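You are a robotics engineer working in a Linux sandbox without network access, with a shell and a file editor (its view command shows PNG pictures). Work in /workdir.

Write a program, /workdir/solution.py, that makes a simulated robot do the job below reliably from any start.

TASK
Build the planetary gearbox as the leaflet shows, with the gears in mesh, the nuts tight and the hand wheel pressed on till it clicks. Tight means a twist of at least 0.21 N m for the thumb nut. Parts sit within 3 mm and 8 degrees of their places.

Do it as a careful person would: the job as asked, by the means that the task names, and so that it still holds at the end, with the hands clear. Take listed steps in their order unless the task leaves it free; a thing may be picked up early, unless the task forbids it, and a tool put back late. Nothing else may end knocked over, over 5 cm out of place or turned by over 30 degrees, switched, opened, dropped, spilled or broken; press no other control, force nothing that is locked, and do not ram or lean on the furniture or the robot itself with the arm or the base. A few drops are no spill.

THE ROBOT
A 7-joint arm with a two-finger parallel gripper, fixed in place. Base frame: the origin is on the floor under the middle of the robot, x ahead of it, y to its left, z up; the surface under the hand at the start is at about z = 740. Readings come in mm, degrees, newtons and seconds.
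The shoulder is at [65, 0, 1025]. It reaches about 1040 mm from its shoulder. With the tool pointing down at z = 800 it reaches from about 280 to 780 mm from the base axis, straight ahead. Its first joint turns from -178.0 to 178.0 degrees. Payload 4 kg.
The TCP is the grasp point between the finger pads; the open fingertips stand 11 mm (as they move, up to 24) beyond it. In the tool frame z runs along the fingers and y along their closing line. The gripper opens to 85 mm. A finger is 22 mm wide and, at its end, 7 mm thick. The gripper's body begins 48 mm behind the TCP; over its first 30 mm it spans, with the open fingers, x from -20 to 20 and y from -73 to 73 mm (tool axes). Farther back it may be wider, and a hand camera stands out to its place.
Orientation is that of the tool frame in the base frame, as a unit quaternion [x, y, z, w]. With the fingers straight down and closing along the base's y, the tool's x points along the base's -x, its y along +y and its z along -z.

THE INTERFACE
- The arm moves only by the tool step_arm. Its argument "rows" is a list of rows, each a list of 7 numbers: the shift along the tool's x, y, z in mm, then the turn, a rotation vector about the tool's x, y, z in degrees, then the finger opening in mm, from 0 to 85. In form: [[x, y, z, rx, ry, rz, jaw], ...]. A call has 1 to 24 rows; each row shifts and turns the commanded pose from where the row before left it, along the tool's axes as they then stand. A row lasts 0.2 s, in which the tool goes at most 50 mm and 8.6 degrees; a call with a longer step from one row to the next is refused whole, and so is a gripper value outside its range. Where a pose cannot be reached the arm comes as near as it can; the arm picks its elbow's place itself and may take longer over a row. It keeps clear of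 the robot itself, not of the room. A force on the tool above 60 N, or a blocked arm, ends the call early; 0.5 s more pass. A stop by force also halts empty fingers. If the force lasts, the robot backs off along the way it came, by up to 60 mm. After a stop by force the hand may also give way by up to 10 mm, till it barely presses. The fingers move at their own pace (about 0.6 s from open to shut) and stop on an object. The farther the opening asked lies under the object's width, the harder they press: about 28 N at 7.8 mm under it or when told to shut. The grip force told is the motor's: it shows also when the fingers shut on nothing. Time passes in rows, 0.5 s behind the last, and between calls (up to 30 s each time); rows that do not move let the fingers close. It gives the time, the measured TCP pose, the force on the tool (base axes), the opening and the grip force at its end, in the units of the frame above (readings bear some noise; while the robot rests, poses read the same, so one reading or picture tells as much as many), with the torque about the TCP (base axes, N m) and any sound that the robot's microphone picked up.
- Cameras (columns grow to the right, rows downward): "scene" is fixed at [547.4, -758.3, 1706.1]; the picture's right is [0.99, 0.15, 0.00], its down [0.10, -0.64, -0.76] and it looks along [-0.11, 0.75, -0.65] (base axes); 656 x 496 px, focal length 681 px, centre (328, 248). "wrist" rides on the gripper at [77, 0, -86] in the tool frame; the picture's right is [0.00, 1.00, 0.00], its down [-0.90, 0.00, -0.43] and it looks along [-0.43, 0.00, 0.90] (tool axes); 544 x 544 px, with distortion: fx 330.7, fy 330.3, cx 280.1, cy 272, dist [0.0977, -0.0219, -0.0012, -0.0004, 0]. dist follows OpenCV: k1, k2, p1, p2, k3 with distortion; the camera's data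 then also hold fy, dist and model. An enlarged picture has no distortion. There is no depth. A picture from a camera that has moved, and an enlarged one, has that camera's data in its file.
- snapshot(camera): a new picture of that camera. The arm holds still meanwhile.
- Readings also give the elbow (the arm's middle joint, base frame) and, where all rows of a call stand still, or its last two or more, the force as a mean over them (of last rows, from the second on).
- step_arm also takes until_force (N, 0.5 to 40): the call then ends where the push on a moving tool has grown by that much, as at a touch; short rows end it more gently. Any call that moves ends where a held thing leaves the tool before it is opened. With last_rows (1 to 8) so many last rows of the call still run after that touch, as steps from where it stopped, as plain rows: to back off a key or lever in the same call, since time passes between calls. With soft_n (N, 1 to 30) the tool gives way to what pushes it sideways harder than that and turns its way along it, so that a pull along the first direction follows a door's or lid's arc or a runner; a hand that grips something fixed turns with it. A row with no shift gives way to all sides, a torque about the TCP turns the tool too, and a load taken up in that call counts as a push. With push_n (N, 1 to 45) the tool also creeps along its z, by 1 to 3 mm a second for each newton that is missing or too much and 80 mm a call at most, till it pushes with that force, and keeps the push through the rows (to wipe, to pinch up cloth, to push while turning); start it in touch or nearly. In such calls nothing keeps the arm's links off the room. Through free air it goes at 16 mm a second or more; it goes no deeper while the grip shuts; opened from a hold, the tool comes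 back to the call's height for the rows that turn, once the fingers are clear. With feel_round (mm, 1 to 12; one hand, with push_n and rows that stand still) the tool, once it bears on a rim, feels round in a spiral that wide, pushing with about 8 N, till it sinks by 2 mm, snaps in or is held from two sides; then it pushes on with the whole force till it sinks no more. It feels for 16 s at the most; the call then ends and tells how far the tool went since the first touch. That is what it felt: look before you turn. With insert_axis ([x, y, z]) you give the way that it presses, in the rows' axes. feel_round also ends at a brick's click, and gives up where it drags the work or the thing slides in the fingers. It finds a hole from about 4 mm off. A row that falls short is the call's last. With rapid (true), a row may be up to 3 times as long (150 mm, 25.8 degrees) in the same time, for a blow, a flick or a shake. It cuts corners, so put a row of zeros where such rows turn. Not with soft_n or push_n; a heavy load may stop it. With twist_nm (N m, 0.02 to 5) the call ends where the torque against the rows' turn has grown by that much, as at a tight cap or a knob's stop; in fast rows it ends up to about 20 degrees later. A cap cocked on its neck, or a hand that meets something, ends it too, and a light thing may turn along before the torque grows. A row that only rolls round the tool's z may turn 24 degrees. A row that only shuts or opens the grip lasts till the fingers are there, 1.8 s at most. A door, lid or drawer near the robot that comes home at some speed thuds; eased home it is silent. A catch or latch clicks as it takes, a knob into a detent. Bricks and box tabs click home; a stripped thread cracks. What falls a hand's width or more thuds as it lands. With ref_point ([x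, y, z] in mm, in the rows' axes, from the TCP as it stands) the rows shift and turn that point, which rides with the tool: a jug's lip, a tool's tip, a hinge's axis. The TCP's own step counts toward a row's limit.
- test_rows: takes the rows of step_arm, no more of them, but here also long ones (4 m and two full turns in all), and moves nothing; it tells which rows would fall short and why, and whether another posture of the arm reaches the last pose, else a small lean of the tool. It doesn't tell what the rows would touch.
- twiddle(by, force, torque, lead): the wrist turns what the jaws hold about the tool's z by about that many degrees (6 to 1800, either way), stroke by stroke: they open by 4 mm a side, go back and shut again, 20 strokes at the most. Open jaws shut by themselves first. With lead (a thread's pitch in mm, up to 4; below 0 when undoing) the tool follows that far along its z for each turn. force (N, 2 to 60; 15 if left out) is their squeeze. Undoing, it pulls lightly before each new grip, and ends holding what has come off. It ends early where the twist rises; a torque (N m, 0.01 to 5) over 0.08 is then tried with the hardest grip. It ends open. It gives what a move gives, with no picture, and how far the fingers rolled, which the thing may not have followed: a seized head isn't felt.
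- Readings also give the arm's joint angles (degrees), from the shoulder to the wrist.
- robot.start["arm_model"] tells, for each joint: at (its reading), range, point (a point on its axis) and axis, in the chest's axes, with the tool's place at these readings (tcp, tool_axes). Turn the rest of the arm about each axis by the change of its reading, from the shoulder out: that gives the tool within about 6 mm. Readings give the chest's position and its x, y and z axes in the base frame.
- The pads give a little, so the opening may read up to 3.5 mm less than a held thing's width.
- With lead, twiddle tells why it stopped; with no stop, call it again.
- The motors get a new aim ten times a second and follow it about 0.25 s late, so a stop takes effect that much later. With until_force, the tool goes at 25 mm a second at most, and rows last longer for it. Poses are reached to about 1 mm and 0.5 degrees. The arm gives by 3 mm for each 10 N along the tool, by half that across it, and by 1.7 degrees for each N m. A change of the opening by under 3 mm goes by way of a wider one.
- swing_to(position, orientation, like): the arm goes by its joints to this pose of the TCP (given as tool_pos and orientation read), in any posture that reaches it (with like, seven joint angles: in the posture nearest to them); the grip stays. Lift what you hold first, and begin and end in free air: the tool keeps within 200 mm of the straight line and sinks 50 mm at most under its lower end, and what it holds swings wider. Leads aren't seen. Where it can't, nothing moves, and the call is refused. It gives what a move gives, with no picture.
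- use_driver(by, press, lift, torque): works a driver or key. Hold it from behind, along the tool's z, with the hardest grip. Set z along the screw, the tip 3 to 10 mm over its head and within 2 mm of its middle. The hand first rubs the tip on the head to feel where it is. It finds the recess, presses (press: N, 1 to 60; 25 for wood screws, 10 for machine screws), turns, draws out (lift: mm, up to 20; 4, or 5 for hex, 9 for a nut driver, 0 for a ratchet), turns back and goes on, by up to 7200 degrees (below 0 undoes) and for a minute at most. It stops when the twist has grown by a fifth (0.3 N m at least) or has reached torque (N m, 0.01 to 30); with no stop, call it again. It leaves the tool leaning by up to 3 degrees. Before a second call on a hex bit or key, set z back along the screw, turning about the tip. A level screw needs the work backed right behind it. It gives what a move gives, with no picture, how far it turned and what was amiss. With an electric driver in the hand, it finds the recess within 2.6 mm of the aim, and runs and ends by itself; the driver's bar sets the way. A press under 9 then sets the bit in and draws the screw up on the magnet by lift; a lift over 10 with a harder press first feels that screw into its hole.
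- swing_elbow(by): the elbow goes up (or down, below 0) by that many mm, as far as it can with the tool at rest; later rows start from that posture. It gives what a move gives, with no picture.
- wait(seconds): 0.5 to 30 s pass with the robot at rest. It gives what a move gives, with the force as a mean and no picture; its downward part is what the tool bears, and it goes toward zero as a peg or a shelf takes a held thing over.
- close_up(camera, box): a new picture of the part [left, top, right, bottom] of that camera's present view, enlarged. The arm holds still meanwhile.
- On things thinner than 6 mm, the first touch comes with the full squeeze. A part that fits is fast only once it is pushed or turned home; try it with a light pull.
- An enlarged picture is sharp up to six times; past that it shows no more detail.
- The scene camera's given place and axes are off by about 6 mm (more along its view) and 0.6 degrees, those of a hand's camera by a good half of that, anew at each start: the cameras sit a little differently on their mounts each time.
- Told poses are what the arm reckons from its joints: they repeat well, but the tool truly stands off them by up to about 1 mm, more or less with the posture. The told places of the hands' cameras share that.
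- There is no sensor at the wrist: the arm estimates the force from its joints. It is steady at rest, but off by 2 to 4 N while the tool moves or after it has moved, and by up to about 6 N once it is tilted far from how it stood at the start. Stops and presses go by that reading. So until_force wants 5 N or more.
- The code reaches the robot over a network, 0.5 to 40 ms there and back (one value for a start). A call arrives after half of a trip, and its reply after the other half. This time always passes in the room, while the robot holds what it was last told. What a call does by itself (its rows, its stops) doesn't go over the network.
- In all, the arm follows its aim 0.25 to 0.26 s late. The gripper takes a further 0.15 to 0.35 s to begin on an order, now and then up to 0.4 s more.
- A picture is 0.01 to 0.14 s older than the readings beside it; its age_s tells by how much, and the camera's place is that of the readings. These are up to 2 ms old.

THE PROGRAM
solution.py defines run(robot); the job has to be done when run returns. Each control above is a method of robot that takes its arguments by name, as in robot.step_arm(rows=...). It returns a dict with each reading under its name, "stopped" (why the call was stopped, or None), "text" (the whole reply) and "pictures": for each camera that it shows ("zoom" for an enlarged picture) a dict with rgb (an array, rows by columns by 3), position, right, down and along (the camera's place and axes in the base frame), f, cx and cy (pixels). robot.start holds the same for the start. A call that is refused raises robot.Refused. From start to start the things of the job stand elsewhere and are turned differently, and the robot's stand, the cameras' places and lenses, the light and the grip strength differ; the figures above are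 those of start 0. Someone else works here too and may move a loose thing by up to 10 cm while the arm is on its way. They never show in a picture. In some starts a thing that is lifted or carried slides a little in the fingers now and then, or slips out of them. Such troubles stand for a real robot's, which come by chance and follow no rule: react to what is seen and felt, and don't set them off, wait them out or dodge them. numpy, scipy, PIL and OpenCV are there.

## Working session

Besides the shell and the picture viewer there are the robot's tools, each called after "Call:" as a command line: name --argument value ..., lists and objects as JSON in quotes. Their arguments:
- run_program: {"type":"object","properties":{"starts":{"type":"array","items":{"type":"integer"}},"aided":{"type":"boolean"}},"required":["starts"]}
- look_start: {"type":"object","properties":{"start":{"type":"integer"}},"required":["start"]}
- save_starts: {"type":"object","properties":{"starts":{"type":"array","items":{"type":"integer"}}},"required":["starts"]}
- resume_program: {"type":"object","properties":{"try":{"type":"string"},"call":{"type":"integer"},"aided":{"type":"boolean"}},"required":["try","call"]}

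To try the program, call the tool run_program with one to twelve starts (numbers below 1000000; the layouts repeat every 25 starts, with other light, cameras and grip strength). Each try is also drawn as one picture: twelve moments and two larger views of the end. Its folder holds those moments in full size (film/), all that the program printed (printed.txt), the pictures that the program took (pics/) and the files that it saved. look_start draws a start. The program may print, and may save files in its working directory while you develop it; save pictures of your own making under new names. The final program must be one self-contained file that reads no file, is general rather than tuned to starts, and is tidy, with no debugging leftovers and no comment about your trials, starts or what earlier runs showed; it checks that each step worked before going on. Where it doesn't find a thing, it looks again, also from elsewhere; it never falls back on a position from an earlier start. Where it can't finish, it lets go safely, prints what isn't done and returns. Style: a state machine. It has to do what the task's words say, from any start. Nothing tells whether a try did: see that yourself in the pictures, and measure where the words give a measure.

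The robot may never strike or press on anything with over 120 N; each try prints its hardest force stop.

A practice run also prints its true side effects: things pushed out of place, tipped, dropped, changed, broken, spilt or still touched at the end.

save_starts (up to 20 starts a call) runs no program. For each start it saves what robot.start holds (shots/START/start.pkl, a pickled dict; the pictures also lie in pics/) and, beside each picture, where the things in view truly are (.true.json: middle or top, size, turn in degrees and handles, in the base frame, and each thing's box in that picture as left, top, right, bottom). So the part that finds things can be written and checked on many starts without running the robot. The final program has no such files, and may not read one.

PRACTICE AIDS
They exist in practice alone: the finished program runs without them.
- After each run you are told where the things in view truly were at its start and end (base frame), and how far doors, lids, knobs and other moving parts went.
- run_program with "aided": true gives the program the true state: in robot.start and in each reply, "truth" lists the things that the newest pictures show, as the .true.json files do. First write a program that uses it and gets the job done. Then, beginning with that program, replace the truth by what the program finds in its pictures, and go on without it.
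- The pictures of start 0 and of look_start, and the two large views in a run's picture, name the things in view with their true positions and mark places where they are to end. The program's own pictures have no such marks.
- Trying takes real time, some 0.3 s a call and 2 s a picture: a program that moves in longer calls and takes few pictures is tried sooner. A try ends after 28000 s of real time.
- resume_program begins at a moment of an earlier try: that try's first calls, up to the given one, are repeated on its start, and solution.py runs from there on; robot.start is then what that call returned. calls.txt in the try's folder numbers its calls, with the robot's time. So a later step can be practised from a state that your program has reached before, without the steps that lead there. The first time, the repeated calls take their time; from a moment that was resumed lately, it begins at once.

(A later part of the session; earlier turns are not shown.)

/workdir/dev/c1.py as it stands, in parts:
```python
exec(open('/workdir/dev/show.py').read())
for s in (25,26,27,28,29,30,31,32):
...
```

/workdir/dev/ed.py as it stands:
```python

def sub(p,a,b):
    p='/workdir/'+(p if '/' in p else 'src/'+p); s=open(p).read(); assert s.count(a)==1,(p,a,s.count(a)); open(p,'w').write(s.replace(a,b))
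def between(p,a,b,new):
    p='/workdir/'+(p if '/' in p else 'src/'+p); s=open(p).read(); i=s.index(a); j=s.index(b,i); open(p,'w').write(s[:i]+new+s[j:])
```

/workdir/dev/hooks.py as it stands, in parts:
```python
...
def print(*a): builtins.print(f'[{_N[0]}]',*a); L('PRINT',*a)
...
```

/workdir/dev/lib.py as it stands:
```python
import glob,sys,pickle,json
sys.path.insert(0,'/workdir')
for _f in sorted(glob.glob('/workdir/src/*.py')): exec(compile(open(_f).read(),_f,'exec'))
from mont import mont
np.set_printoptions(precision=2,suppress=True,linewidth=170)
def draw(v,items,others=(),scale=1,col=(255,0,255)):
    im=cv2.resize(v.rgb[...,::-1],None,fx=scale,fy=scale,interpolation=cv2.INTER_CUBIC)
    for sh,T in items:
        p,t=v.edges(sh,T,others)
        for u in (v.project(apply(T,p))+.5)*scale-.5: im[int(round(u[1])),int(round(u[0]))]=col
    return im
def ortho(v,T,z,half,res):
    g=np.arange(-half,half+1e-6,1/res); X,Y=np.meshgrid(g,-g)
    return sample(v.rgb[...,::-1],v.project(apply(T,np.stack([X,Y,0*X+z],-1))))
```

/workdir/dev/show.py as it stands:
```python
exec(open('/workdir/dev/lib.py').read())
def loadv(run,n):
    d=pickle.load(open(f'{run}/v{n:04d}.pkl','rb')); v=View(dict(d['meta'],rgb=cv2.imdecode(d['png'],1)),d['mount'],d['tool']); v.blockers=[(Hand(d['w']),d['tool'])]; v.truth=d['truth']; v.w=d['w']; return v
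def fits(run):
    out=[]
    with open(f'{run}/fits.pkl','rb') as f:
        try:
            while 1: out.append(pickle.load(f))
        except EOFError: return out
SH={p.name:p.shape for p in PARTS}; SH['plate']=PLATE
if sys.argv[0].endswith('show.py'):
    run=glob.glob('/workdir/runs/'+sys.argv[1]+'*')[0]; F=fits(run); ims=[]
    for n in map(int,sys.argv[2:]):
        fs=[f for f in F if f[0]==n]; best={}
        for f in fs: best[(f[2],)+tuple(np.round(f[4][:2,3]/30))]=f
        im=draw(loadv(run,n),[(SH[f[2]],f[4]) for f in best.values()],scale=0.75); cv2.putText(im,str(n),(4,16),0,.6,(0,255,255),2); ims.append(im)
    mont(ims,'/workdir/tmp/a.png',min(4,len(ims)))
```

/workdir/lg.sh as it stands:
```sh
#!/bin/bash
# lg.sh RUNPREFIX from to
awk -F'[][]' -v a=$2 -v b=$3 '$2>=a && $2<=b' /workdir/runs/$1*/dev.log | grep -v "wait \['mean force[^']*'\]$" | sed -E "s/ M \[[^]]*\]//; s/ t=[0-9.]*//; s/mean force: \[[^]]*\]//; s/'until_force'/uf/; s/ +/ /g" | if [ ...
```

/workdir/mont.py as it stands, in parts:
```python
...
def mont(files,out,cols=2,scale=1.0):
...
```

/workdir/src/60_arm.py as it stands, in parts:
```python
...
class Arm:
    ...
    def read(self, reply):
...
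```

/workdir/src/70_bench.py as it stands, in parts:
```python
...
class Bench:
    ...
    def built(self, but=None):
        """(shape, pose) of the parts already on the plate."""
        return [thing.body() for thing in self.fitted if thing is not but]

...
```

Call:
run_program --starts '[25,29,30,31,32,33,34,35,36,51,52,53]' --aided true

```text
start 25: the program ran to its end; ended at 721 s after 493 calls; force stops 0; side effects: gb planet on the floor; picture: runs/013_start25/film.png
truly, at the start (base frame, mm): planet carrier middle [272.0, 249.0, 759.0], turned 28.0 degrees; ring gear middle [218.0, 629.0, 748.0], turned 100.0 degrees; sun gear middle [-80.0, 690.0, 773.0], turned 26.0 degrees; bearing bridge middle [625.0, 336.0, 744.0], turned 137.0 degrees; planet gear middle [102.0, 446.0, 755.0], turned -49.0 degrees; planet bush middle [531.0, -20.0, 755.0], turned -143.0 degrees; spacer middle [389.0, 268.0, 750.0], turned 162.0 degrees; planet gear middle [163.0, 399.0, 755.0], turned 108.0 degrees; planet bush middle [593.0, 170.0, 755.0], turned 98.0 degrees; spacer middle [230.0, 344.0, 750.0], turned 84.0 degrees; planet gear middle [110.0, 783.0, 755.0], turned -163.0 degrees; planet bush middle [653.0, -55.0, 755.0], turned -126.0 degrees; spacer middle [511.0, 399.0, 750.0], turned 176.0 degrees; thumb nut middle [368.0, 167.0, 747.0], turned -41.0 degrees; thumb nut middle [714.0, 125.0, 747.0], turned 35.0 degrees; thumb nut middle [417.0, 221.0, 747.0], turned -63.0 degrees
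truly, at the end (base frame, mm): planet carrier middle [338.0, 420.0, 771.0], turned 75.0 degrees; ring gear middle [356.0, 415.0, 770.0], turned 75.0 degrees; sun gear middle [-80.0, 690.0, 773.0], turned 26.0 degrees; bearing bridge middle [625.0, 336.0, 744.0], turned 137.0 degrees; spacer middle [389.0, 268.0, 750.0], turned 162.0 degrees; planet gear middle [372.0, 443.0, 776.0], turned 104.0 degrees; planet bush middle [312.0, 427.0, 776.0], turned 95.0 degrees; spacer middle [230.0, 344.0, 750.0], turned 84.0 degrees; planet gear middle [312.0, 427.0, 776.0], turned 134.0 degrees; planet bush middle [356.0, 383.0, 776.0], turned -36.0 degrees; thumb nut middle [368.0, 167.0, 747.0], turned -41.0 degrees; thumb nut middle [714.0, 125.0, 747.0], turned 35.0 degrees; thumb nut middle [417.0, 221.0, 747.0], turned -63.0 degrees; hand wheel middle [564.0, 104.0, 749.0], turned -24.0 degrees
[207] planet gear: slipped from the fingers
[280] planet gear: none in sight
[310] planet gear: none in sight
[340] planet gear: none in sight
[370] planet gear: none in sight
[400] planet gear: none in sight
[430] planet gear: none in sight
[463] planet gear: none in sight
[493] planet gear: none in sight
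[493] not done: planet gear, sun gear, spacer, spacer, spacer, bearing bridge, thumb nut, thumb nut, thumb nut, hand wheel

start 29: the program ran to its end; ended at 1300 s after 519 calls; force stops 0; side effects: none; picture: runs/013_start29/film.png
truly, at the start (base frame, mm): planet carrier middle [199.0, 413.0, 759.0], turned 145.0 degrees; ring gear middle [309.0, 545.0, 748.0], turned -78.0 degrees; sun gear middle [172.0, 725.0, 773.0], turned -125.0 degrees; bearing bridge middle [867.0, 68.0, 744.0], turned -25.0 degrees; planet gear middle [88.0, 446.0, 755.0], turned -72.0 degrees; planet bush middle [324.0, 158.0, 755.0], turned 9.0 degrees; spacer middle [232.0, 277.0, 750.0], turned -14.0 degrees; planet gear middle [118.0, 578.0, 755.0], turned 4.0 degrees; planet bush middle [569.0, 296.0, 755.0], turned -113.0 degrees; spacer middle [613.0, 194.0, 750.0], turned 145.0 degrees; planet gear middle [84.0, 661.0, 755.0], turned 141.0 degrees; planet bush middle [374.0, 125.0, 755.0], turned -161.0 degrees; spacer middle [302.0, 203.0, 750.0], turned -118.0 degrees; thumb nut middle [501.0, 78.0, 747.0], turned 69.0 degrees; thumb nut middle [462.0, 20.0, 747.0], turned -110.0 degrees; thumb nut middle [693.0, 256.0, 747.0], turned -106.0 degrees
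truly, at the end (base frame, mm): planet carrier middle [409.0, 349.0, 771.0], turned 75.0 degrees; ring gear middle [415.0, 356.0, 769.0], turned -165.0 degrees; sun gear middle [417.0, 347.0, 795.0], turned -120.0 degrees; bearing bridge middle [404.0, 334.0, 802.0], turned -45.0 degrees; planet gear middle [442.0, 372.0, 776.0], turned -135.0 degrees; planet bush middle [443.0, 372.0, 776.0], turned 20.0 degrees; spacer middle [489.0, 328.0, 787.0], turned 0.0 degrees; planet gear middle [383.0, 356.0, 776.0], turned -74.0 degrees; planet bush middle [427.0, 312.0, 776.0], turned -72.0 degrees; spacer middle [365.0, 294.0, 787.0], turned 175.0 degrees; planet gear middle [427.0, 312.0, 776.0], turned 136.0 degrees; planet bush middle [383.0, 356.0, 776.0], turned -168.0 degrees; spacer middle [398.0, 418.0, 787.0], turned -135.0 degrees; thumb nut middle [489.0, 328.0, 813.0], turned -167.0 degrees; thumb nut middle [398.0, 418.0, 813.0], turned 164.0 degrees; thumb nut middle [365.0, 294.0, 813.0], turned 28.0 degrees
[336] spacer: not under the hand
[339] spacer: no longer where it was
[519] the gearbox is built

start 30: the program ran to its end; ended at 1360 s after 538 calls; force stops 0; side effects: none; picture: runs/013_start30/film.png
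truly, at the start (base frame, mm): planet carrier middle [139.0, 493.0, 759.0], turned 12.0 degrees; ring gear middle [263.0, 639.0, 748.0], turned -149.0 degrees; sun gear middle [-5.0, 574.0, 773.0], turned 14.0 degrees; bearing bridge middle [653.0, 348.0, 744.0], turned -4.0 degrees; planet gear middle [144.0, 867.0, 755.0], turned -13.0 degrees; planet bush middle [624.0, 64.0, 755.0], turned -95.0 degrees; spacer middle [207.0, 401.0, 750.0], turned -135.0 degrees; planet gear middle [58.0, 748.0, 755.0], turned 168.0 degrees; planet bush middle [487.0, 552.0, 755.0], turned -57.0 degrees; spacer middle [487.0, 318.0, 750.0], turned -78.0 degrees; planet gear middle [53.0, 654.0, 755.0], turned -49.0 degrees; planet bush middle [527.0, 92.0, 755.0], turned -56.0 degrees; spacer middle [511.0, 140.0, 750.0], turned 113.0 degrees; thumb nut middle [448.0, 124.0, 747.0], turned 36.0 degrees; thumb nut middle [690.0, 135.0, 747.0], turned -179.0 degrees; thumb nut middle [527.0, 514.0, 747.0], turned -32.0 degrees
truly, at the end (base frame, mm): planet carrier middle [373.0, 455.0, 771.0], turned 75.0 degrees; ring gear middle [379.0, 462.0, 769.0], turned -165.0 degrees; sun gear middle [382.0, 453.0, 795.0], turned 0.0 degrees; bearing bridge middle [369.0, 440.0, 802.0], turned -45.0 degrees; planet gear middle [391.0, 418.0, 776.0], turned -15.0 degrees; planet bush middle [347.0, 463.0, 776.0], turned -85.0 degrees; spacer middle [363.0, 525.0, 787.0], turned 160.0 degrees; planet gear middle [347.0, 463.0, 776.0], turned 105.0 degrees; planet bush middle [391.0, 418.0, 776.0], turned -25.0 degrees; spacer middle [330.0, 401.0, 787.0], turned -63.0 degrees; planet gear middle [407.0, 478.0, 776.0], turned -75.0 degrees; planet bush middle [407.0, 478.0, 776.0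], turned -4.0 degrees; spacer middle [454.0, 434.0, 787.0], turned 166.0 degrees; thumb nut middle [362.0, 524.0, 813.0], turned -68.0 degrees; thumb nut middle [453.0, 434.0, 813.0], turned -54.0 degrees; thumb nut middle [329.0, 400.0, 813.0], turned 86.0 degrees
[538] the gearbox is built

start 31: the program ran to its end; ended at 360 s after 255 calls; force stops 0; side effects: gb planet is still touched; picture: runs/013_start31/film.png
truly, at the start (base frame, mm): planet carrier middle [99.0, 575.0, 759.0], turned 33.0 degrees; ring gear middle [268.0, 657.0, 748.0], turned -54.0 degrees; sun gear middle [14.0, 759.0, 773.0], turned 53.0 degrees; bearing bridge middle [575.0, 291.0, 744.0], turned -69.0 degrees; planet gear middle [210.0, 372.0, 755.0], turned -49.0 degrees; planet bush middle [458.0, 140.0, 755.0], turned 94.0 degrees; spacer middle [720.0, 195.0, 750.0], turned 102.0 degrees; planet gear middle [177.0, 482.0, 755.0], turned -3.0 degrees; planet bush middle [492.0, 553.0, 755.0], turned 129.0 degrees; spacer middle [297.0, 262.0, 750.0], turned 168.0 degrees; planet gear middle [-42.0, 620.0, 755.0], turned 85.0 degrees; planet bush middle [291.0, 350.0, 755.0], turned -128.0 degrees; spacer middle [333.0, 302.0, 750.0], turned -107.0 degrees; thumb nut middle [432.0, 192.0, 747.0], turned 122.0 degrees; thumb nut middle [632.0, 108.0, 747.0], turned 153.0 degrees; thumb nut middle [558.0, 129.0, 747.0], turned -8.0 degrees
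truly, at the end (base frame, mm): planet carrier middle [373.0, 454.0, 771.0], turned 79.0 degrees; ring gear middle [379.0, 462.0, 770.0], turned -165.0 degrees; sun gear middle [14.0, 759.0, 773.0], turned 53.0 degrees; bearing bridge middle [575.0, 291.0, 744.0], turned -69.0 degrees; planet gear middle [407.0, 481.0, 815.0], turned -40.0 degrees; planet bush middle [347.0, 460.0, 776.0], turned 95.0 degrees; spacer middle [720.0, 195.0, 750.0], turned 102.0 degrees; planet gear middle [177.0, 482.0, 755.0], turned -3.0 degrees; planet bush middle [393.0, 419.0, 776.0], turned 129.0 degrees; spacer middle [297.0, 262.0, 750.0], turned 168.0 degrees; planet gear middle [-42.0, 620.0, 755.0], turned 85.0 degrees; planet bush middle [405.0, 479.0, 776.0], turned -126.0 degrees; spacer middle [333.0, 302.0, 750.0], turned -107.0 degrees; thumb nut middle [432.0, 192.0, 747.0], turned 122.0 degrees; thumb nut middle [632.0, 108.0, 747.0], turned 153.0 degrees; thumb nut middle [558.0, 129.0, 747.0], turned -8.0 degrees
[187] planet gear: stuck 14.7 mm above its seat
[197] planet gear: stuck 15.1 mm above its seat
[207] planet gear: stuck 15.7 mm above its seat
[217] planet gear: stuck 15.8 mm above its seat
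[227] planet gear: stuck 15.9 mm above its seat
[237] planet gear: stuck 15.7 mm above its seat
[247] planet gear: stuck 15.6 mm above its seat
[255] planet gear: stuck 29.2 mm above its seat
[255] not done: planet gear, planet gear, planet gear, sun gear, spacer, spacer, spacer, bearing bridge, thumb nut, thumb nut, thumb nut, hand wheel

start 32: the program ran to its end; ended at 1233 s after 491 calls; force stops 0; side effects: none; picture: runs/013_start32/film.png
truly, at the start (base frame, mm): planet carrier middle [285.0, 221.0, 759.0], turned 46.0 degrees; ring gear middle [121.0, 431.0, 748.0], turned -162.0 degrees; sun gear middle [249.0, 600.0, 773.0], turned 73.0 degrees; bearing bridge middle [668.0, 223.0, 744.0], turned 151.0 degrees; planet gear middle [232.0, 336.0, 755.0], turned 93.0 degrees; planet bush middle [452.0, 116.0, 755.0], turned 97.0 degrees; spacer middle [570.0, 298.0, 750.0], turned 93.0 degrees; planet gear middle [63.0, 672.0, 755.0], turned -51.0 degrees; planet bush middle [555.0, 26.0, 755.0], turned 121.0 degrees; spacer middle [626.0, -29.0, 750.0], turned -160.0 degrees; planet gear middle [242.0, 813.0, 755.0], turned -111.0 degrees; planet bush middle [426.0, 78.0, 755.0], turned 109.0 degrees; spacer middle [467.0, 33.0, 750.0], turned 124.0 degrees; thumb nut middle [757.0, 3.0, 747.0], turned -93.0 degrees; thumb nut middle [733.0, 78.0, 747.0], turned -60.0 degrees; thumb nut middle [571.0, 113.0, 747.0], turned -150.0 degrees
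truly, at the end (base frame, mm): planet carrier middle [424.0, 353.0, 771.0], turned -46.0 degrees; ring gear middle [414.0, 356.0, 769.0], turned -165.0 degrees; sun gear middle [417.0, 347.0, 795.0], turned -2.0 degrees; bearing bridge middle [413.0, 364.0, 802.0], turned -165.0 degrees; planet gear middle [443.0, 372.0, 776.0], turned 77.0 degrees; planet bush middle [383.0, 356.0, 776.0], turned 86.0 degrees; planet gear middle [383.0, 356.0, 776.0], turned -134.0 degrees; planet bush middle [426.0, 312.0, 776.0], turned -167.0 degrees; spacer middle [489.0, 328.0, 787.0], turned -86.0 degrees; planet gear middle [426.0, 312.0, 776.0], turned -104.0 degrees; planet bush middle [443.0, 372.0, 776.0], turned 147.0 degrees; spacer middle [398.0, 418.0, 787.0], turned 140.0 degrees; thumb nut middle [365.0, 294.0, 813.0], turned -72.0 degrees; thumb nut middle [489.0, 328.0, 813.0], turned 64.0 degrees; thumb nut middle [398.0, 418.0, 813.0], turned 100.0 degrees; hand wheel middle [418.0, 347.0, 827.0], turned 27.0 degrees
[491] the gearbox is built

start 33: the program ran to its end; ended at 1515 s after 646 calls; force stops 0; side effects: none; picture: runs/013_start33/film.png
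truly, at the start (base frame, mm): planet carrier middle [118.0, 443.0, 759.0], turned 83.0 degrees; ring gear middle [244.0, 651.0, 748.0], turned -135.0 degrees; sun gear middle [310.0, 527.0, 773.0], turned -9.0 degrees; bearing bridge middle [836.0, 256.0, 744.0], turned -70.0 degrees; planet gear middle [400.0, 258.0, 755.0], turned -22.0 degrees; planet bush middle [546.0, 344.0, 755.0], turned 130.0 degrees; spacer middle [421.0, 166.0, 750.0], turned -139.0 degrees; planet gear middle [127.0, 720.0, 755.0], turned 58.0 degrees; planet bush middle [689.0, 282.0, 755.0], turned 148.0 degrees; spacer middle [297.0, 309.0, 750.0], turned 34.0 degrees; planet gear middle [-8.0, 658.0, 755.0], turned 35.0 degrees; planet bush middle [530.0, 43.0, 755.0], turned -116.0 degrees; spacer middle [722.0, 182.0, 750.0], turned -177.0 degrees; thumb nut middle [768.0, 46.0, 747.0], turned 89.0 degrees; thumb nut middle [591.0, 22.0, 747.0], turned -47.0 degrees; thumb nut middle [502.0, 141.0, 747.0], turned -27.0 degrees
truly, at the end (base frame, mm): planet carrier middle [408.0, 420.0, 771.0], turned 76.0 degrees; ring gear middle [414.0, 427.0, 769.0], turned -165.0 degrees; sun gear middle [417.0, 417.0, 795.0], turned 2.0 degrees; bearing bridge middle [404.0, 404.0, 802.0], turned -45.0 degrees; planet gear middle [442.0, 443.0, 776.0], turned -16.0 degrees; planet bush middle [382.0, 426.0, 776.0], turned 117.0 degrees; spacer middle [489.0, 399.0, 787.0], turned -86.0 degrees; planet gear middle [426.0, 383.0, 776.0], turned 44.0 degrees; planet bush middle [427.0, 383.0, 776.0], turned -111.0 degrees; spacer middle [398.0, 489.0, 787.0], turned -18.0 degrees; planet gear middle [383.0, 426.0, 776.0], turned -46.0 degrees; planet bush middle [442.0, 443.0, 776.0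], turned -59.0 degrees; spacer middle [365.0, 365.0, 787.0], turned -144.0 degrees; thumb nut middle [365.0, 365.0, 813.0], turned 121.0 degrees; thumb nut middle [489.0, 398.0, 813.0], turned -86.0 degrees; thumb nut middle [398.0, 489.0, 813.0], turned -133.0 degrees
[131] planet bush: not recognised in the fingers
[458] thumb nut: slipped from the fingers
[551] thumb nut: slipped from the fingers
[646] the gearbox is built

start 34: the program ran to its end; ended at 1301 s after 542 calls; force stops 0; side effects: none; picture: runs/013_start34/film.png
truly, at the start (base frame, mm): planet carrier middle [152.0, 492.0, 759.0], turned 51.0 degrees; ring gear middle [281.0, 600.0, 748.0], turned -23.0 degrees; sun gear middle [222.0, 778.0, 773.0], turned -90.0 degrees; bearing bridge middle [570.0, 264.0, 744.0], turned -125.0 degrees; planet gear middle [49.0, 508.0, 755.0], turned 34.0 degrees; planet bush middle [503.0, 101.0, 755.0], turned 79.0 degrees; spacer middle [591.0, 70.0, 750.0], turned 101.0 degrees; planet gear middle [136.0, 699.0, 755.0], turned -11.0 degrees; planet bush middle [521.0, 525.0, 755.0], turned 47.0 degrees; spacer middle [235.0, 348.0, 750.0], turned -138.0 degrees; planet gear middle [49.0, 610.0, 755.0], turned 79.0 degrees; planet bush middle [368.0, 246.0, 755.0], turned -145.0 degrees; spacer middle [644.0, 99.0, 750.0], turned 23.0 degrees; thumb nut middle [469.0, 192.0, 747.0], turned 87.0 degrees; thumb nut middle [709.0, 135.0, 747.0], turned 118.0 degrees; thumb nut middle [806.0, 188.0, 747.0], turned -140.0 degrees
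truly, at the end (base frame, mm): planet carrier middle [408.0, 420.0, 771.0], turned 75.0 degrees; ring gear middle [410.0, 411.0, 769.0], turned -45.0 degrees; sun gear middle [417.0, 418.0, 795.0], turned -89.0 degrees; bearing bridge middle [412.0, 436.0, 802.0], turned -165.0 degrees; planet gear middle [442.0, 444.0, 776.0], turned -16.0 degrees; planet bush middle [382.0, 427.0, 776.0], turned 73.0 degrees; spacer middle [489.0, 399.0, 787.0], turned 176.0 degrees; planet gear middle [427.0, 383.0, 776.0], turned -16.0 degrees; planet bush middle [427.0, 383.0, 776.0], turned 84.0 degrees; spacer middle [398.0, 489.0, 787.0], turned 169.0 degrees; planet gear middle [382.0, 427.0, 776.0], turned 15.0 degrees; planet bush middle [442.0, 444.0, 776.0], turned -122.0 degrees; spacer middle [365.0, 365.0, 787.0], turned 144.0 degrees; thumb nut middle [398.0, 489.0, 813.0], turned -43.0 degrees; thumb nut middle [489.0, 398.0, 813.0], turned -121.0 degrees; thumb nut middle [365.0, 365.0, 813.0], turned -127.0 degrees
[201] planet gear: not between the fingers
[204] planet gear: no longer where it was
[542] the gearbox is built

start 35: the program ran to its end; ended at 1315 s after 547 calls; force stops 0; side effects: none; picture: runs/013_start35/film.png
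truly, at the start (base frame, mm): planet carrier middle [315.0, 419.0, 759.0], turned -30.0 degrees; ring gear middle [446.0, 601.0, 748.0], turned -81.0 degrees; sun gear middle [193.0, 639.0, 773.0], turned -177.0 degrees; bearing bridge middle [730.0, 222.0, 744.0], turned 50.0 degrees; planet gear middle [228.0, 359.0, 755.0], turned 5.0 degrees; planet bush middle [389.0, 213.0, 755.0], turned 109.0 degrees; spacer middle [659.0, 70.0, 750.0], turned 111.0 degrees; planet gear middle [252.0, 503.0, 755.0], turned 110.0 degrees; planet bush middle [888.0, 323.0, 755.0], turned -9.0 degrees; spacer middle [578.0, 67.0, 750.0], turned -132.0 degrees; planet gear middle [416.0, 788.0, 755.0], turned 114.0 degrees; planet bush middle [565.0, 180.0, 755.0], turned -42.0 degrees; spacer middle [797.0, 108.0, 750.0], turned -53.0 degrees; thumb nut middle [636.0, 121.0, 747.0], turned -137.0 degrees; thumb nut middle [766.0, 50.0, 747.0], turned -45.0 degrees; thumb nut middle [511.0, 146.0, 747.0], turned -42.0 degrees
truly, at the end (base frame, mm): planet carrier middle [530.0, 389.0, 771.0], turned -44.0 degrees; ring gear middle [521.0, 391.0, 769.0], turned -165.0 degrees; sun gear middle [523.0, 382.0, 795.0], turned 122.0 degrees; bearing bridge middle [541.0, 378.0, 802.0], turned 75.0 degrees; planet gear middle [548.0, 408.0, 776.0], turned -16.0 degrees; planet bush middle [549.0, 408.0, 776.0], turned 110.0 degrees; spacer middle [595.0, 363.0, 787.0], turned 171.0 degrees; planet gear middle [489.0, 392.0, 776.0], turned 44.0 degrees; planet bush middle [533.0, 348.0, 776.0], turned 56.0 degrees; spacer middle [504.0, 454.0, 787.0], turned -121.0 degrees; planet gear middle [533.0, 348.0, 776.0], turned 134.0 degrees; planet bush middle [489.0, 392.0,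 776.0], turned -52.0 degrees; spacer middle [471.0, 330.0, 787.0], turned -94.0 degrees; thumb nut middle [595.0, 363.0, 813.0], turned -14.0 degrees; thumb nut middle [471.0, 330.0, 813.0], turned 138.0 degrees; thumb nut middle [504.0, 454.0, 813.0], turned -151.0 degrees
[547] the gearbox is built

start 36: the program ran to its end; ended at 535 s after 346 calls; force stops 0; side effects: none; picture: runs/013_start36/film.png
truly, at the start (base frame, mm): planet carrier middle [187.0, 496.0, 759.0], turned 67.0 degrees; ring gear middle [320.0, 584.0, 748.0], turned 53.0 degrees; sun gear middle [206.0, 692.0, 773.0], turned -62.0 degrees; bearing bridge middle [621.0, 183.0, 744.0], turned -4.0 degrees; planet gear middle [177.0, 338.0, 755.0], turned 101.0 degrees; planet bush middle [660.0, 327.0, 755.0], turned 162.0 degrees; spacer middle [419.0, 129.0, 750.0], turned -107.0 degrees; planet gear middle [63.0, 585.0, 755.0], turned 170.0 degrees; planet bush middle [479.0, 134.0, 755.0], turned -118.0 degrees; spacer middle [559.0, 10.0, 750.0], turned -97.0 degrees; planet gear middle [122.0, 624.0, 755.0], turned -137.0 degrees; planet bush middle [309.0, 278.0, 755.0], turned 178.0 degrees; spacer middle [276.0, 396.0, 750.0], turned -100.0 degrees; thumb nut middle [777.0, 10.0, 747.0], turned 0.0 degrees; thumb nut middle [847.0, 223.0, 747.0], turned -115.0 degrees; thumb nut middle [523.0, 46.0, 747.0], turned -152.0 degrees
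truly, at the end (base frame, mm): planet carrier middle [459.0, 388.0, 771.0], turned -46.0 degrees; ring gear middle [320.0, 584.0, 748.0], turned 53.0 degrees; sun gear middle [206.0, 692.0, 773.0], turned -62.0 degrees; bearing bridge middle [621.0, 183.0, 744.0], turned -4.0 degrees; planet gear middle [177.0, 338.0, 755.0], turned 101.0 degrees; planet bush middle [418.0, 392.0, 776.0], turned 147.0 degrees; spacer middle [419.0, 129.0, 750.0], turned -107.0 degrees; planet gear middle [63.0, 585.0, 755.0], turned 170.0 degrees; planet bush middle [478.0, 407.0, 776.0], turned -97.0 degrees; planet gear middle [122.0, 624.0, 755.0], turned -137.0 degrees; planet bush middle [316.0, 285.0, 747.0], turned 136.0 degrees; spacer middle [276.0, 396.0, 750.0], turned -100.0 degrees; thumb nut middle [777.0, 10.0, 747.0], turned 0.0 degrees; thumb nut middle [847.0, 223.0, 747.0], turned -115.0 degrees; leaflet middle [698.0, 639.0, 873.0], turned -51.0 degrees
[88] planet bush: slipped from the fingers
[149] planet bush: not recognised from nearby
[173] planet bush: none in sight
[207] planet bush: not recognised from nearby
[207] planet bush: none in sight
[243] planet bush: none in sight
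[276] planet bush: none in sight
[310] planet bush: not recognised from nearby
[310] planet bush: none in sight
[346] planet bush: none in sight
[346] not done: planet bush, ring gear, planet gear, planet gear, planet gear, sun gear, spacer, spacer, spacer, bearing bridge, thumb nut, thumb nut, thumb nut, hand wheel

start 51: the program ran to its end; ended at 1321 s after 533 calls; force stops 0; side effects: none; picture: runs/013_start51/film.png
truly, at the start (base frame, mm): planet carrier middle [285.0, 330.0, 759.0], turned -94.0 degrees; ring gear middle [339.0, 604.0, 748.0], turned 148.0 degrees; sun gear middle [142.0, 567.0, 773.0], turned 74.0 degrees; bearing bridge middle [667.0, 251.0, 744.0], turned 39.0 degrees; planet gear middle [212.0, 470.0, 755.0], turned 154.0 degrees; planet bush middle [762.0, 160.0, 755.0], turned 18.0 degrees; spacer middle [293.0, 216.0, 750.0], turned -178.0 degrees; planet gear middle [29.0, 559.0, 755.0], turned 135.0 degrees; planet bush middle [623.0, 2.0, 755.0], turned -87.0 degrees; spacer middle [221.0, 397.0, 750.0], turned 107.0 degrees; planet gear middle [205.0, 756.0, 755.0], turned 64.0 degrees; planet bush middle [640.0, -104.0, 755.0], turned 144.0 degrees; spacer middle [573.0, -86.0, 750.0], turned -151.0 degrees; thumb nut middle [823.0, 63.0, 747.0], turned 30.0 degrees; thumb nut middle [560.0, 12.0, 747.0], turned 3.0 degrees; thumb nut middle [412.0, 117.0, 747.0], turned 55.0 degrees
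truly, at the end (base frame, mm): planet carrier middle [455.0, 302.0, 771.0], turned -165.0 degrees; ring gear middle [461.0, 308.0, 769.0], turned 75.0 degrees; sun gear middle [452.0, 312.0, 795.0], turned 0.0 degrees; bearing bridge middle [470.0, 307.0, 802.0], turned 75.0 degrees; planet gear middle [478.0, 336.0, 776.0], turned 105.0 degrees; planet bush middle [462.0, 276.0, 776.0], turned 79.0 degrees; spacer middle [434.0, 383.0, 787.0], turned 162.0 degrees; planet gear middle [417.0, 320.0, 776.0], turned 46.0 degrees; planet bush middle [478.0, 336.0, 776.0], turned -54.0 degrees; spacer middle [524.0, 292.0, 787.0], turned 121.0 degrees; planet gear middle [462.0, 276.0, 776.0], turned 75.0 degrees; planet bush middle [418.0, 320.0, 776.0], turned 169.0 degrees; spacer middle [401.0, 259.0, 787.0], turned -176.0 degrees; thumb nut middle [400.0, 259.0, 813.0], turned 33.0 degrees; thumb nut middle [524.0, 292.0, 813.0], turned 134.0 degrees; thumb nut middle [433.0, 383.0, 813.0], turned -50.0 degrees
[450] thumb nut: no longer where it was
[453] thumb nut: no longer where it was
[533] the gearbox is built

start 52: the program ran to its end; ended at 1272 s after 521 calls; force stops 0; side effects: none; picture: runs/013_start52/film.png
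truly, at the start (base frame, mm): planet carrier middle [280.0, 667.0, 759.0], turned -8.0 degrees; ring gear middle [86.0, 610.0, 748.0], turned -46.0 degrees; sun gear middle [249.0, 844.0, 773.0], turned 7.0 degrees; bearing bridge middle [496.0, 307.0, 744.0], turned 58.0 degrees; planet gear middle [-27.0, 713.0, 755.0], turned 169.0 degrees; planet bush middle [305.0, 238.0, 755.0], turned 139.0 degrees; spacer middle [396.0, 592.0, 750.0], turned -103.0 degrees; planet gear middle [-105.0, 652.0, 755.0], turned -50.0 degrees; planet bush middle [615.0, 23.0, 755.0], turned 78.0 degrees; spacer middle [338.0, 310.0, 750.0], turned -32.0 degrees; planet gear middle [130.0, 395.0, 755.0], turned -171.0 degrees; planet bush middle [262.0, 323.0, 755.0], turned 103.0 degrees; spacer middle [418.0, 202.0, 750.0], turned 125.0 degrees; thumb nut middle [537.0, 30.0, 747.0], turned -15.0 degrees; thumb nut middle [464.0, 26.0, 747.0], turned 2.0 degrees; thumb nut middle [404.0, 114.0, 747.0], turned -121.0 degrees
truly, at the end (base frame, mm): planet carrier middle [302.0, 455.0, 771.0], turned 75.0 degrees; ring gear middle [309.0, 461.0, 769.0], turned -165.0 degrees; sun gear middle [311.0, 453.0, 795.0], turned -60.0 degrees; bearing bridge middle [329.0, 448.0, 802.0], turned 75.0 degrees; planet gear middle [320.0, 418.0, 776.0], turned 165.0 degrees; planet bush middle [337.0, 477.0, 776.0], turned 170.0 degrees; spacer middle [258.0, 400.0, 787.0], turned -30.0 degrees; planet gear middle [277.0, 461.0, 776.0], turned -134.0 degrees; planet bush middle [320.0, 418.0, 776.0], turned 157.0 degrees; spacer middle [383.0, 434.0, 787.0], turned -85.0 degrees; planet gear middle [337.0, 478.0, 776.0], turned 165.0 degrees; planet bush middle [277.0, 461.0, 776.0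], turned 72.0 degrees; thumb nut middle [259.0, 400.0, 813.0], turned 2.0 degrees; thumb nut middle [383.0, 433.0, 813.0], turned 131.0 degrees; thumb nut middle [292.0, 524.0, 813.0], turned -58.0 degrees; hand wheel middle [311.0, 453.0, 827.0], turned 109.0 degrees
[265] sun gear: not under the hand
[268] sun gear: no longer where it was
[521] the gearbox is built

start 53: the program ran to its end; ended at 1359 s after 574 calls; force stops 0; side effects: none; picture: runs/013_start53/film.png
truly, at the start (base frame, mm): planet carrier middle [141.0, 544.0, 759.0], turned -9.0 degrees; ring gear middle [329.0, 594.0, 748.0], turned 35.0 degrees; sun gear middle [91.0, 706.0, 773.0], turned 174.0 degrees; bearing bridge middle [758.0, 136.0, 744.0], turned -43.0 degrees; planet gear middle [18.0, 616.0, 755.0], turned -27.0 degrees; planet bush middle [541.0, 192.0, 755.0], turned 132.0 degrees; spacer middle [507.0, 50.0, 750.0], turned -138.0 degrees; planet gear middle [214.0, 667.0, 755.0], turned 151.0 degrees; planet bush middle [561.0, 28.0, 755.0], turned 143.0 degrees; spacer middle [304.0, 340.0, 750.0], turned 144.0 degrees; planet gear middle [312.0, 870.0, 755.0], turned -150.0 degrees; planet bush middle [244.0, 351.0, 755.0], turned 64.0 degrees; spacer middle [542.0, 127.0, 750.0], turned -19.0 degrees; thumb nut middle [646.0, 66.0, 747.0], turned 1.0 degrees; thumb nut middle [532.0, 348.0, 747.0], turned -51.0 degrees; thumb nut middle [642.0, 430.0, 747.0], turned 0.0 degrees
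truly, at the end (base frame, mm): planet carrier middle [424.0, 423.0, 771.0], turned -45.0 degrees; ring gear middle [411.0, 411.0, 769.0], turned -45.0 degrees; sun gear middle [417.0, 418.0, 795.0], turned 179.0 degrees; bearing bridge middle [404.0, 405.0, 802.0], turned -45.0 degrees; planet gear middle [443.0, 442.0, 776.0], turned -75.0 degrees; planet bush middle [427.0, 383.0, 776.0], turned -164.0 degrees; spacer middle [489.0, 399.0, 787.0], turned -62.0 degrees; planet gear middle [383.0, 427.0, 776.0], turned 76.0 degrees; planet bush middle [383.0, 427.0, 776.0], turned 152.0 degrees; spacer middle [398.0, 489.0, 787.0], turned 118.0 degrees; planet gear middle [427.0, 383.0, 776.0], turned -134.0 degrees; planet bush middle [443.0, 442.0, 776.0], turned 44.0 degrees; spacer middle [365.0, 365.0, 787.0], turned 102.0 degrees; thumb nut middle [489.0, 398.0, 813.0], turned 125.0 degrees; thumb nut middle [398.0, 489.0, 813.0], turned -106.0 degrees; thumb nut middle [365.0, 365.0, 813.0], turned -12.0 degrees
[55] planet carrier: not under the hand
[58] planet carrier: no longer where it was
[58] planet carrier: none in sight
[574] the gearbox is built
```

```bash
cd /workdir
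./lg.sh 013_start25 203 211; ./lg.sh 013_start36 84 92;  ./lg.sh 013_start33 126 135; ./lg.sh 013_start33 455 462; ./lg.sh 013_start33 547 555;  ./lg.sh 013_start34 196 202; ./lg.sh 013_start31 178 197
```

```text
[203] mv23 [263.6, 439.6, 884.7] F [1.1, -0.6, 1.1] w 12.8 0.1 heard: thud | stopped in row 20: the held thing left the tool; the commanded pose is now the measured one
[203] STATE lost (6, 'planet gear') real 207
[204] mv9 [258.1, 429.4, 988.0] F [1.2, 0.0, 0.1] w 85.2 0.1 heard: thud
[207] DROPPED [{'name': 'planet gear', 'centre': [-312.0, 621.0, 17.0], 'size': [41.0, 41.0, 30.0], 'yaw': 130.0, 'tilt': 118, 'foot_top_z': [-15.0, 49.0]}, {'name': 'planet gear', 'centre': [372.0, 443.0, 776.0], 'size': [41.0, 41.0, 30.0], 'yaw': 104.0, 'til
[207] PRINT planet gear: slipped from the fingers
[207] STATE survey (6, 'planet gear') real 210
[208] mv6 [257.1, 430.3, 1129.9] F [2.0, -0.4, 0.7] w 85.2 0.0 
[209] swing_to [349.5, 331.2, 1130.6] F [0.7, -1.0, 1.6] w 85.2 0.0 
[210] mv7 [542.3, 128.6, 1079.2] F [1.0, -1.7, 2.3] w 85.2 0.1 
[84] mv17 [326.5, 294.5, 877.3] F [0.1, 1.3, 0.1] w 4.4 0.1 stopped in row 7: the held thing left the tool; the commanded pose is now the measured one
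[84] STATE lost (1, 'planet bush') real 115
[85] mv5 [318.4, 285.7, 987.3] F [1.2, 2.4, 1.3] w 85.2 0.0 
[88] DROPPED [{'name': 'planet bush', 'centre': [660.0, 327.0, 755.0], 'size': [14.0, 14.0, 30.0], 'yaw': 162.0, 'tilt': 0, 'foot_top_z': [740.0, 770.0]}, {'name': 'planet bush', 'centre': [479.0, 134.0, 755.0], 'size': [14.0, 14.0, 30.0], 'yaw': -118.0, 'tilt
[88] PRINT planet bush: slipped from the fingers
[88] STATE survey (1, 'planet bush') real 118
[89] mv6 [319.0, 285.5, 1130.2] F [0.2, 1.3, 0.4] w 85.2 0.1 
[90] swing_to [381.3, 301.3, 1129.8] F [-1.4, 1.3, 1.4] w 85.2 0.0 
[91] mv7 [552.4, 80.8, 1080.6] F [-1.2, 1.1, 0.9] w 85.2 0.1 
[126] mv6 {uf: 8} [687.7, 281.3, 773.6] F [0.2, -1.4, 1.0] w 30.0 0.0 
[127] mv2 [687.7, 281.3, 773.5] F [0.4, -1.2, 0.5] w 14.0 19.5 
[128] mv3 [687.6, 281.3, 785.5] F [-0.4, -0.3, -1.0] w 14.0 19.7 
[128] STATE carry (3, 'planet bush') real 155
[129] mv17 [425.7, 381.9, 876.4] F [1.7, -1.4, -1.1] w 13.7 19.3 
[129] STATE aim (3, 'planet bush') real 157
[131] fit look_at_load planet bush q=0.40 [424.93 379.83 842.48] yaw 65.16 tilt 1.24 d [ 0.22 -0.34 0.1 -1.27 -0.32 -0. ]
[131] PRINT planet bush: not recognised in the fingers
[131] STATE set_down (3, 'planet bush') real 158
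[132] mv13 [505.1, 269.9, 787.3] F [1.0, -1.8, 3.9] w 13.7 19.8 
[134] fit look_at_load planet bush q=0.25 [504.67 269.55 754.05] yaw 49.92 tilt 1.03 d [ 0.29 -0.03 0.07 -0.86 -0.38 0. ]
[135] mv1 [505.5, 270.5, 783.5] F [0.1, -1.5, 10.1] w 13.7 19.7 
[455] mv19 [492.4, 372.2, 988.5] F [-0.2, -0.9, -0.5] w 85.1 0.0 
[458] DROPPED [{'name': 'thumb nut', 'centre': [768.0, 46.0, 747.0], 'size': [28.0, 28.0, 14.0], 'yaw': 89.0, 'tilt': 0, 'foot_top_z': [740.0, 754.0]}, {'name': 'thumb nut', 'centre': [519.0, 343.0, 747.0], 'size': [28.0, 28.0, 14.0], 'yaw': 92.0, 'tilt': 0, '
[458] PRINT thumb nut: slipped from the fingers
[458] STATE survey (14, 'thumb nut') real 585
[459] mv7 [454.3, 338.7, 1128.6] F [0.7, -0.3, -0.3] w 85.1 0.1 
[460] swing_to [360.5, 320.9, 1130.0] F [0.8, -1.6, 0.2] w 85.1 0.1 
[461] mv7 [548.1, 111.9, 1080.9] F [-0.7, -1.3, 0.3] w 85.1 0.1 
[547] mv24 [706.8, 106.7, 867.7] F [0.3, -0.9, -0.2] w 17.9 0.0 stopped in row 9: the held thing left the tool; the commanded pose is now the measured one
[547] STATE lost (15, 'thumb nut') real 765
[548] mv5 [696.3, 102.0, 986.1] F [0.5, -1.2, -0.1] w 85.1 0.1 
[551] DROPPED [{'name': 'thumb nut', 'centre': [745.0, 27.0, 747.0], 'size': [28.0, 28.0, 14.0], 'yaw': 91.0, 'tilt': 0, 'foot_top_z': [740.0, 754.0]}, {'name': 'thumb nut', 'centre': [489.0, 398.0, 813.0], 'size': [28.0, 28.0, 14.0], 'yaw': -86.0, 'tilt': 0, 
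[551] PRINT thumb nut: slipped from the fingers
[551] STATE survey (15, 'thumb nut') real 769
[552] mv8 [573.3, 81.6, 1129.9] F [0.1, -1.0, -1.8] w 85.1 0.0 
[553] swing_to [361.2, 321.1, 1129.4] F [1.6, -1.4, -0.7] w 85.1 0.1 
[554] mv12 [673.8, -96.3, 1082.0] F [1.0, -1.1, -1.2] w 85.1 0.1 
[197] fit measure planet gear q=0.91 [ 48.96 610.29 740. ] yaw 19.10 tilt 0.00 d [ 0.08 -0.05 0. 0. 0. -0.02]
[198] mv1 [49.0, 609.9, 798.7] F [-0.1, -0.8, -0.3] w 39.6 0.0 
[199] mv4 {uf: 8} [48.8, 609.4, 781.8] F [-0.7, -0.3, -0.7] w 39.6 0.1 
[200] mv2 [48.8, 609.4, 781.8] F [-0.3, 0.1, -0.8] w 12.5 0.1 
[201] mv2 [48.8, 609.4, 781.8] F [-1.0, 0.2, -1.0] w 39.6 0.0 
[201] PRINT planet gear: not between the fingers
[201] STATE locate (6, 'planet gear') real 208
[202] mv4 [50.1, 576.1, 881.2] F [-0.9, -0.4, -1.6] w 84.7 0.0 
[178] mv15 [407.0, 477.4, 884.0] F [0.3, -0.8, 0.7] w 22.8 30.1 
[178] STATE aim (5, 'planet gear') real 185
[180] fit look_at_load planet gear q=0.63 [406.6 476.99 843.1 ] yaw 12.32 tilt 0.56 d [ 0.12 0.45 0.86 -0.3 0.25 -2.34]
[181] fit find_seat plate q=0.91 [381.37 452.6 740.1 ] yaw 44.89 tilt 0.00 d [ 0.05 0.05 -0.07 0. 0. -0.04]
[182] fit refit planet carrier q=0.81 [381.67 452.66 752.8 ] yaw 45.22 tilt 0.00 d [ 0.24 -0.22 0. 0. 0. 0.32]
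[182] STATE insert (5, 'planet gear') real 189
[182] load [-0.13 0.04 41.04 0.07 -0.38 -0. ] target [ 0.26 0.04 0. 0. 0. -30.65]
[183] mv4 [406.7, 478.0, 841.8] F [1.1, 0.7, 0.7] w 22.8 30.0 
[184] mv17 {uf: 9} [407.4, 478.4, 818.2] F [0.6, 1.4, 1.1] w 22.8 30.3 stopped in row 14: TOUCH
[185] mv8 {uf: 12} [407.2, 478.4, 818.0] F [-0.1, 0.7, 1.7] w 22.8 30.2 stopped in row 5: TOUCH
[186] mv7 {uf: 15} [406.9, 478.1, 817.3] F [-0.6, -0.5, 1.4] w 22.8 30.3 stopped in row 6: TOUCH
[187] mv5 [406.3, 477.1, 841.1] F [-0.3, 0.8, 0.3] w 22.8 30.3 
[187] PRINT planet gear: stuck 14.7 mm above its seat
[187] STATE carry (5, 'planet gear') real 197
[188] mv4 [406.9, 477.4, 883.3] F [0.7, 0.0, -0.2] w 22.8 29.9 
[188] STATE aim (5, 'planet gear') real 197
[190] fit look_at_load planet gear q=0.61 [406.82 477.62 842.73] yaw 12.73 tilt 1.00 d [ 0.26 0.54 0.46 0.65 -0.57 -2.2 ]
[191] fit find_seat plate q=0.92 [381.41 452.48 740.38] yaw 44.89 tilt 0.00 d [-0.06 -0.11 0.28 0. 0. -0. ]
[192] fit refit planet carrier q=0.82 [381.67 452.82 753.08] yaw 45.83 tilt 0.00 d [-0.12 -0.05 0. 0. 0. -0.38]
[192] STATE insert (5, 'planet gear') real 201
[192] load [ 0.18 0.09 40.59 -0.15 0.46 -0. ] target [ 0.42 0.65 0. 0. 0. -31.88]
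[193] mv4 [407.0, 478.3, 841.5] F [-0.1, -0.1, 0.5] w 22.8 30.4 
[194] mv17 {uf: 9} [406.9, 478.6, 817.7] F [0.1, -0.3, 2.6] w 22.8 29.3 stopped in row 14: TOUCH
[195] mv7 {uf: 12} [406.9, 478.4, 817.6] F [-0.5, -1.6, 2.2] w 22.8 30.1 stopped in row 5: TOUCH
[196] mv7 {uf: 15} [406.8, 478.6, 817.6] F [-0.3, -1.8, 3.6] w 22.8 29.1 stopped in row 6: TOUCH
[197] mv5 [406.4, 479.0, 841.8] F [0.8, -0.8, -0.1] w 22.8 29.9 
[197] PRINT planet gear: stuck 15.1 mm above its seat
[197] STATE carry (5, 'planet gear') real 209
```

```bash
cd /workdir && ./lg.sh 013_start33 450 454 | tail -4; ./lg.sh 013_start25 199 202 | tail -3; cat > dev/t.py <<'E'
exec(open('/workdir/dev/show.py').read())
ims=[]
for s,n in ((31,173),(31,180),(31,190),(33,131),(33,134),(25,207),(36,88),(33,458)):
    run=f'/workdir/runs/013_start{s}'; F=fits(run)
    if not glob.glob(f'{run}/v{n:04d}.pkl'): n-=1
    fs=[f for f in F if f[0]==n]
    im=draw(loadv(run,n),[(SH[f[2]],f[4]) for f in fs],scale=.9); cv2.putText(im,f'{s}/{n}',(4,16),0,.6,(0,255,255),2); ims.append(im)
mont(ims,'/workdir/tmp/a.png',4)
E
python3 dev/t.py; for s in 25 29 30 31 32 33 34 35 36 51 52 53; do python3 - $s <<'E'
import sys,re,numpy as np
s=sys.argv[1]; t=open(f'/workdir/runs/013_start{s}/dev.log').read()
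out=[]
for m in re.finditer(r'\[(\d+)\] +fit look_at_load (.*?) q=([\d.]+).*? d \[(.*?)\]',t):
    d=np.array(m[4].split(),float)
    if float(m[3])<.7 or abs(d[2]-.5)>1.6 or np.abs(d[3:]).max()>1.8: out.append(f"{m[1]} {m[2].split()[-1] if 'gear' not in m[2] else m[2].split()[0]} q{m[3]} {d.round(1).tolist()}")
print(s,*out[:5],sep=' | ')
E
done
```

```text
[452] STATE carry (14, 'thumb nut') real 577
[453] mv24 [568.1, 236.5, 867.1] F [0.6, -1.4, 0.0] w 27.2 21.1 
[454] mv17 [500.1, 379.4, 866.9] F [0.7, -0.9, -0.8] w 17.1 0.1 heard: thud | stopped in row 16: the held thing left the tool; the commanded pose is now the measured one
[454] STATE lost (14, 'thumb nut') real 581
[201] mv2 [102.8, 447.0, 781.7] F [2.0, -0.2, 0.3] w 22.0 19.4 
[202] mv2 [102.8, 446.9, 794.0] F [2.2, -1.1, -0.6] w 22.0 19.6 
[202] STATE carry (6, 'planet gear') real 205
25 | 59 carrier q0.94 [-0.7, 1.2, -1.7, 2.9, 1.6, 0.0]
29
30
31 | 180 planet q0.63 [0.1, 0.4, 0.9, -0.3, 0.2, -2.3] | 190 planet q0.61 [0.3, 0.5, 0.5, 0.6, -0.6, -2.2] | 200 planet q0.61 [0.2, 0.3, 0.2, 0.5, -0.4, -0.2] | 210 planet q0.60 [0.1, 0.2, 0.1, 0.2, -0.2, -0.3] | 220 planet q0.59 [0.0, 0.0, 0.0, 0.0, -0.1, -0.5]
32
33 | 131 bush q0.40 [0.2, -0.3, 0.1, -1.3, -0.3, -0.0] | 134 bush q0.25 [0.3, -0.0, 0.1, -0.9, -0.4, 0.0] | 176 ring q0.69 [-0.6, -1.1, -2.0, -2.0, 1.0, 0.9]
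34
35
36
51
52 | 325 spacer q0.69 [0.3, 0.3, 0.2, 0.7, -0.4, 0.0]
53
```

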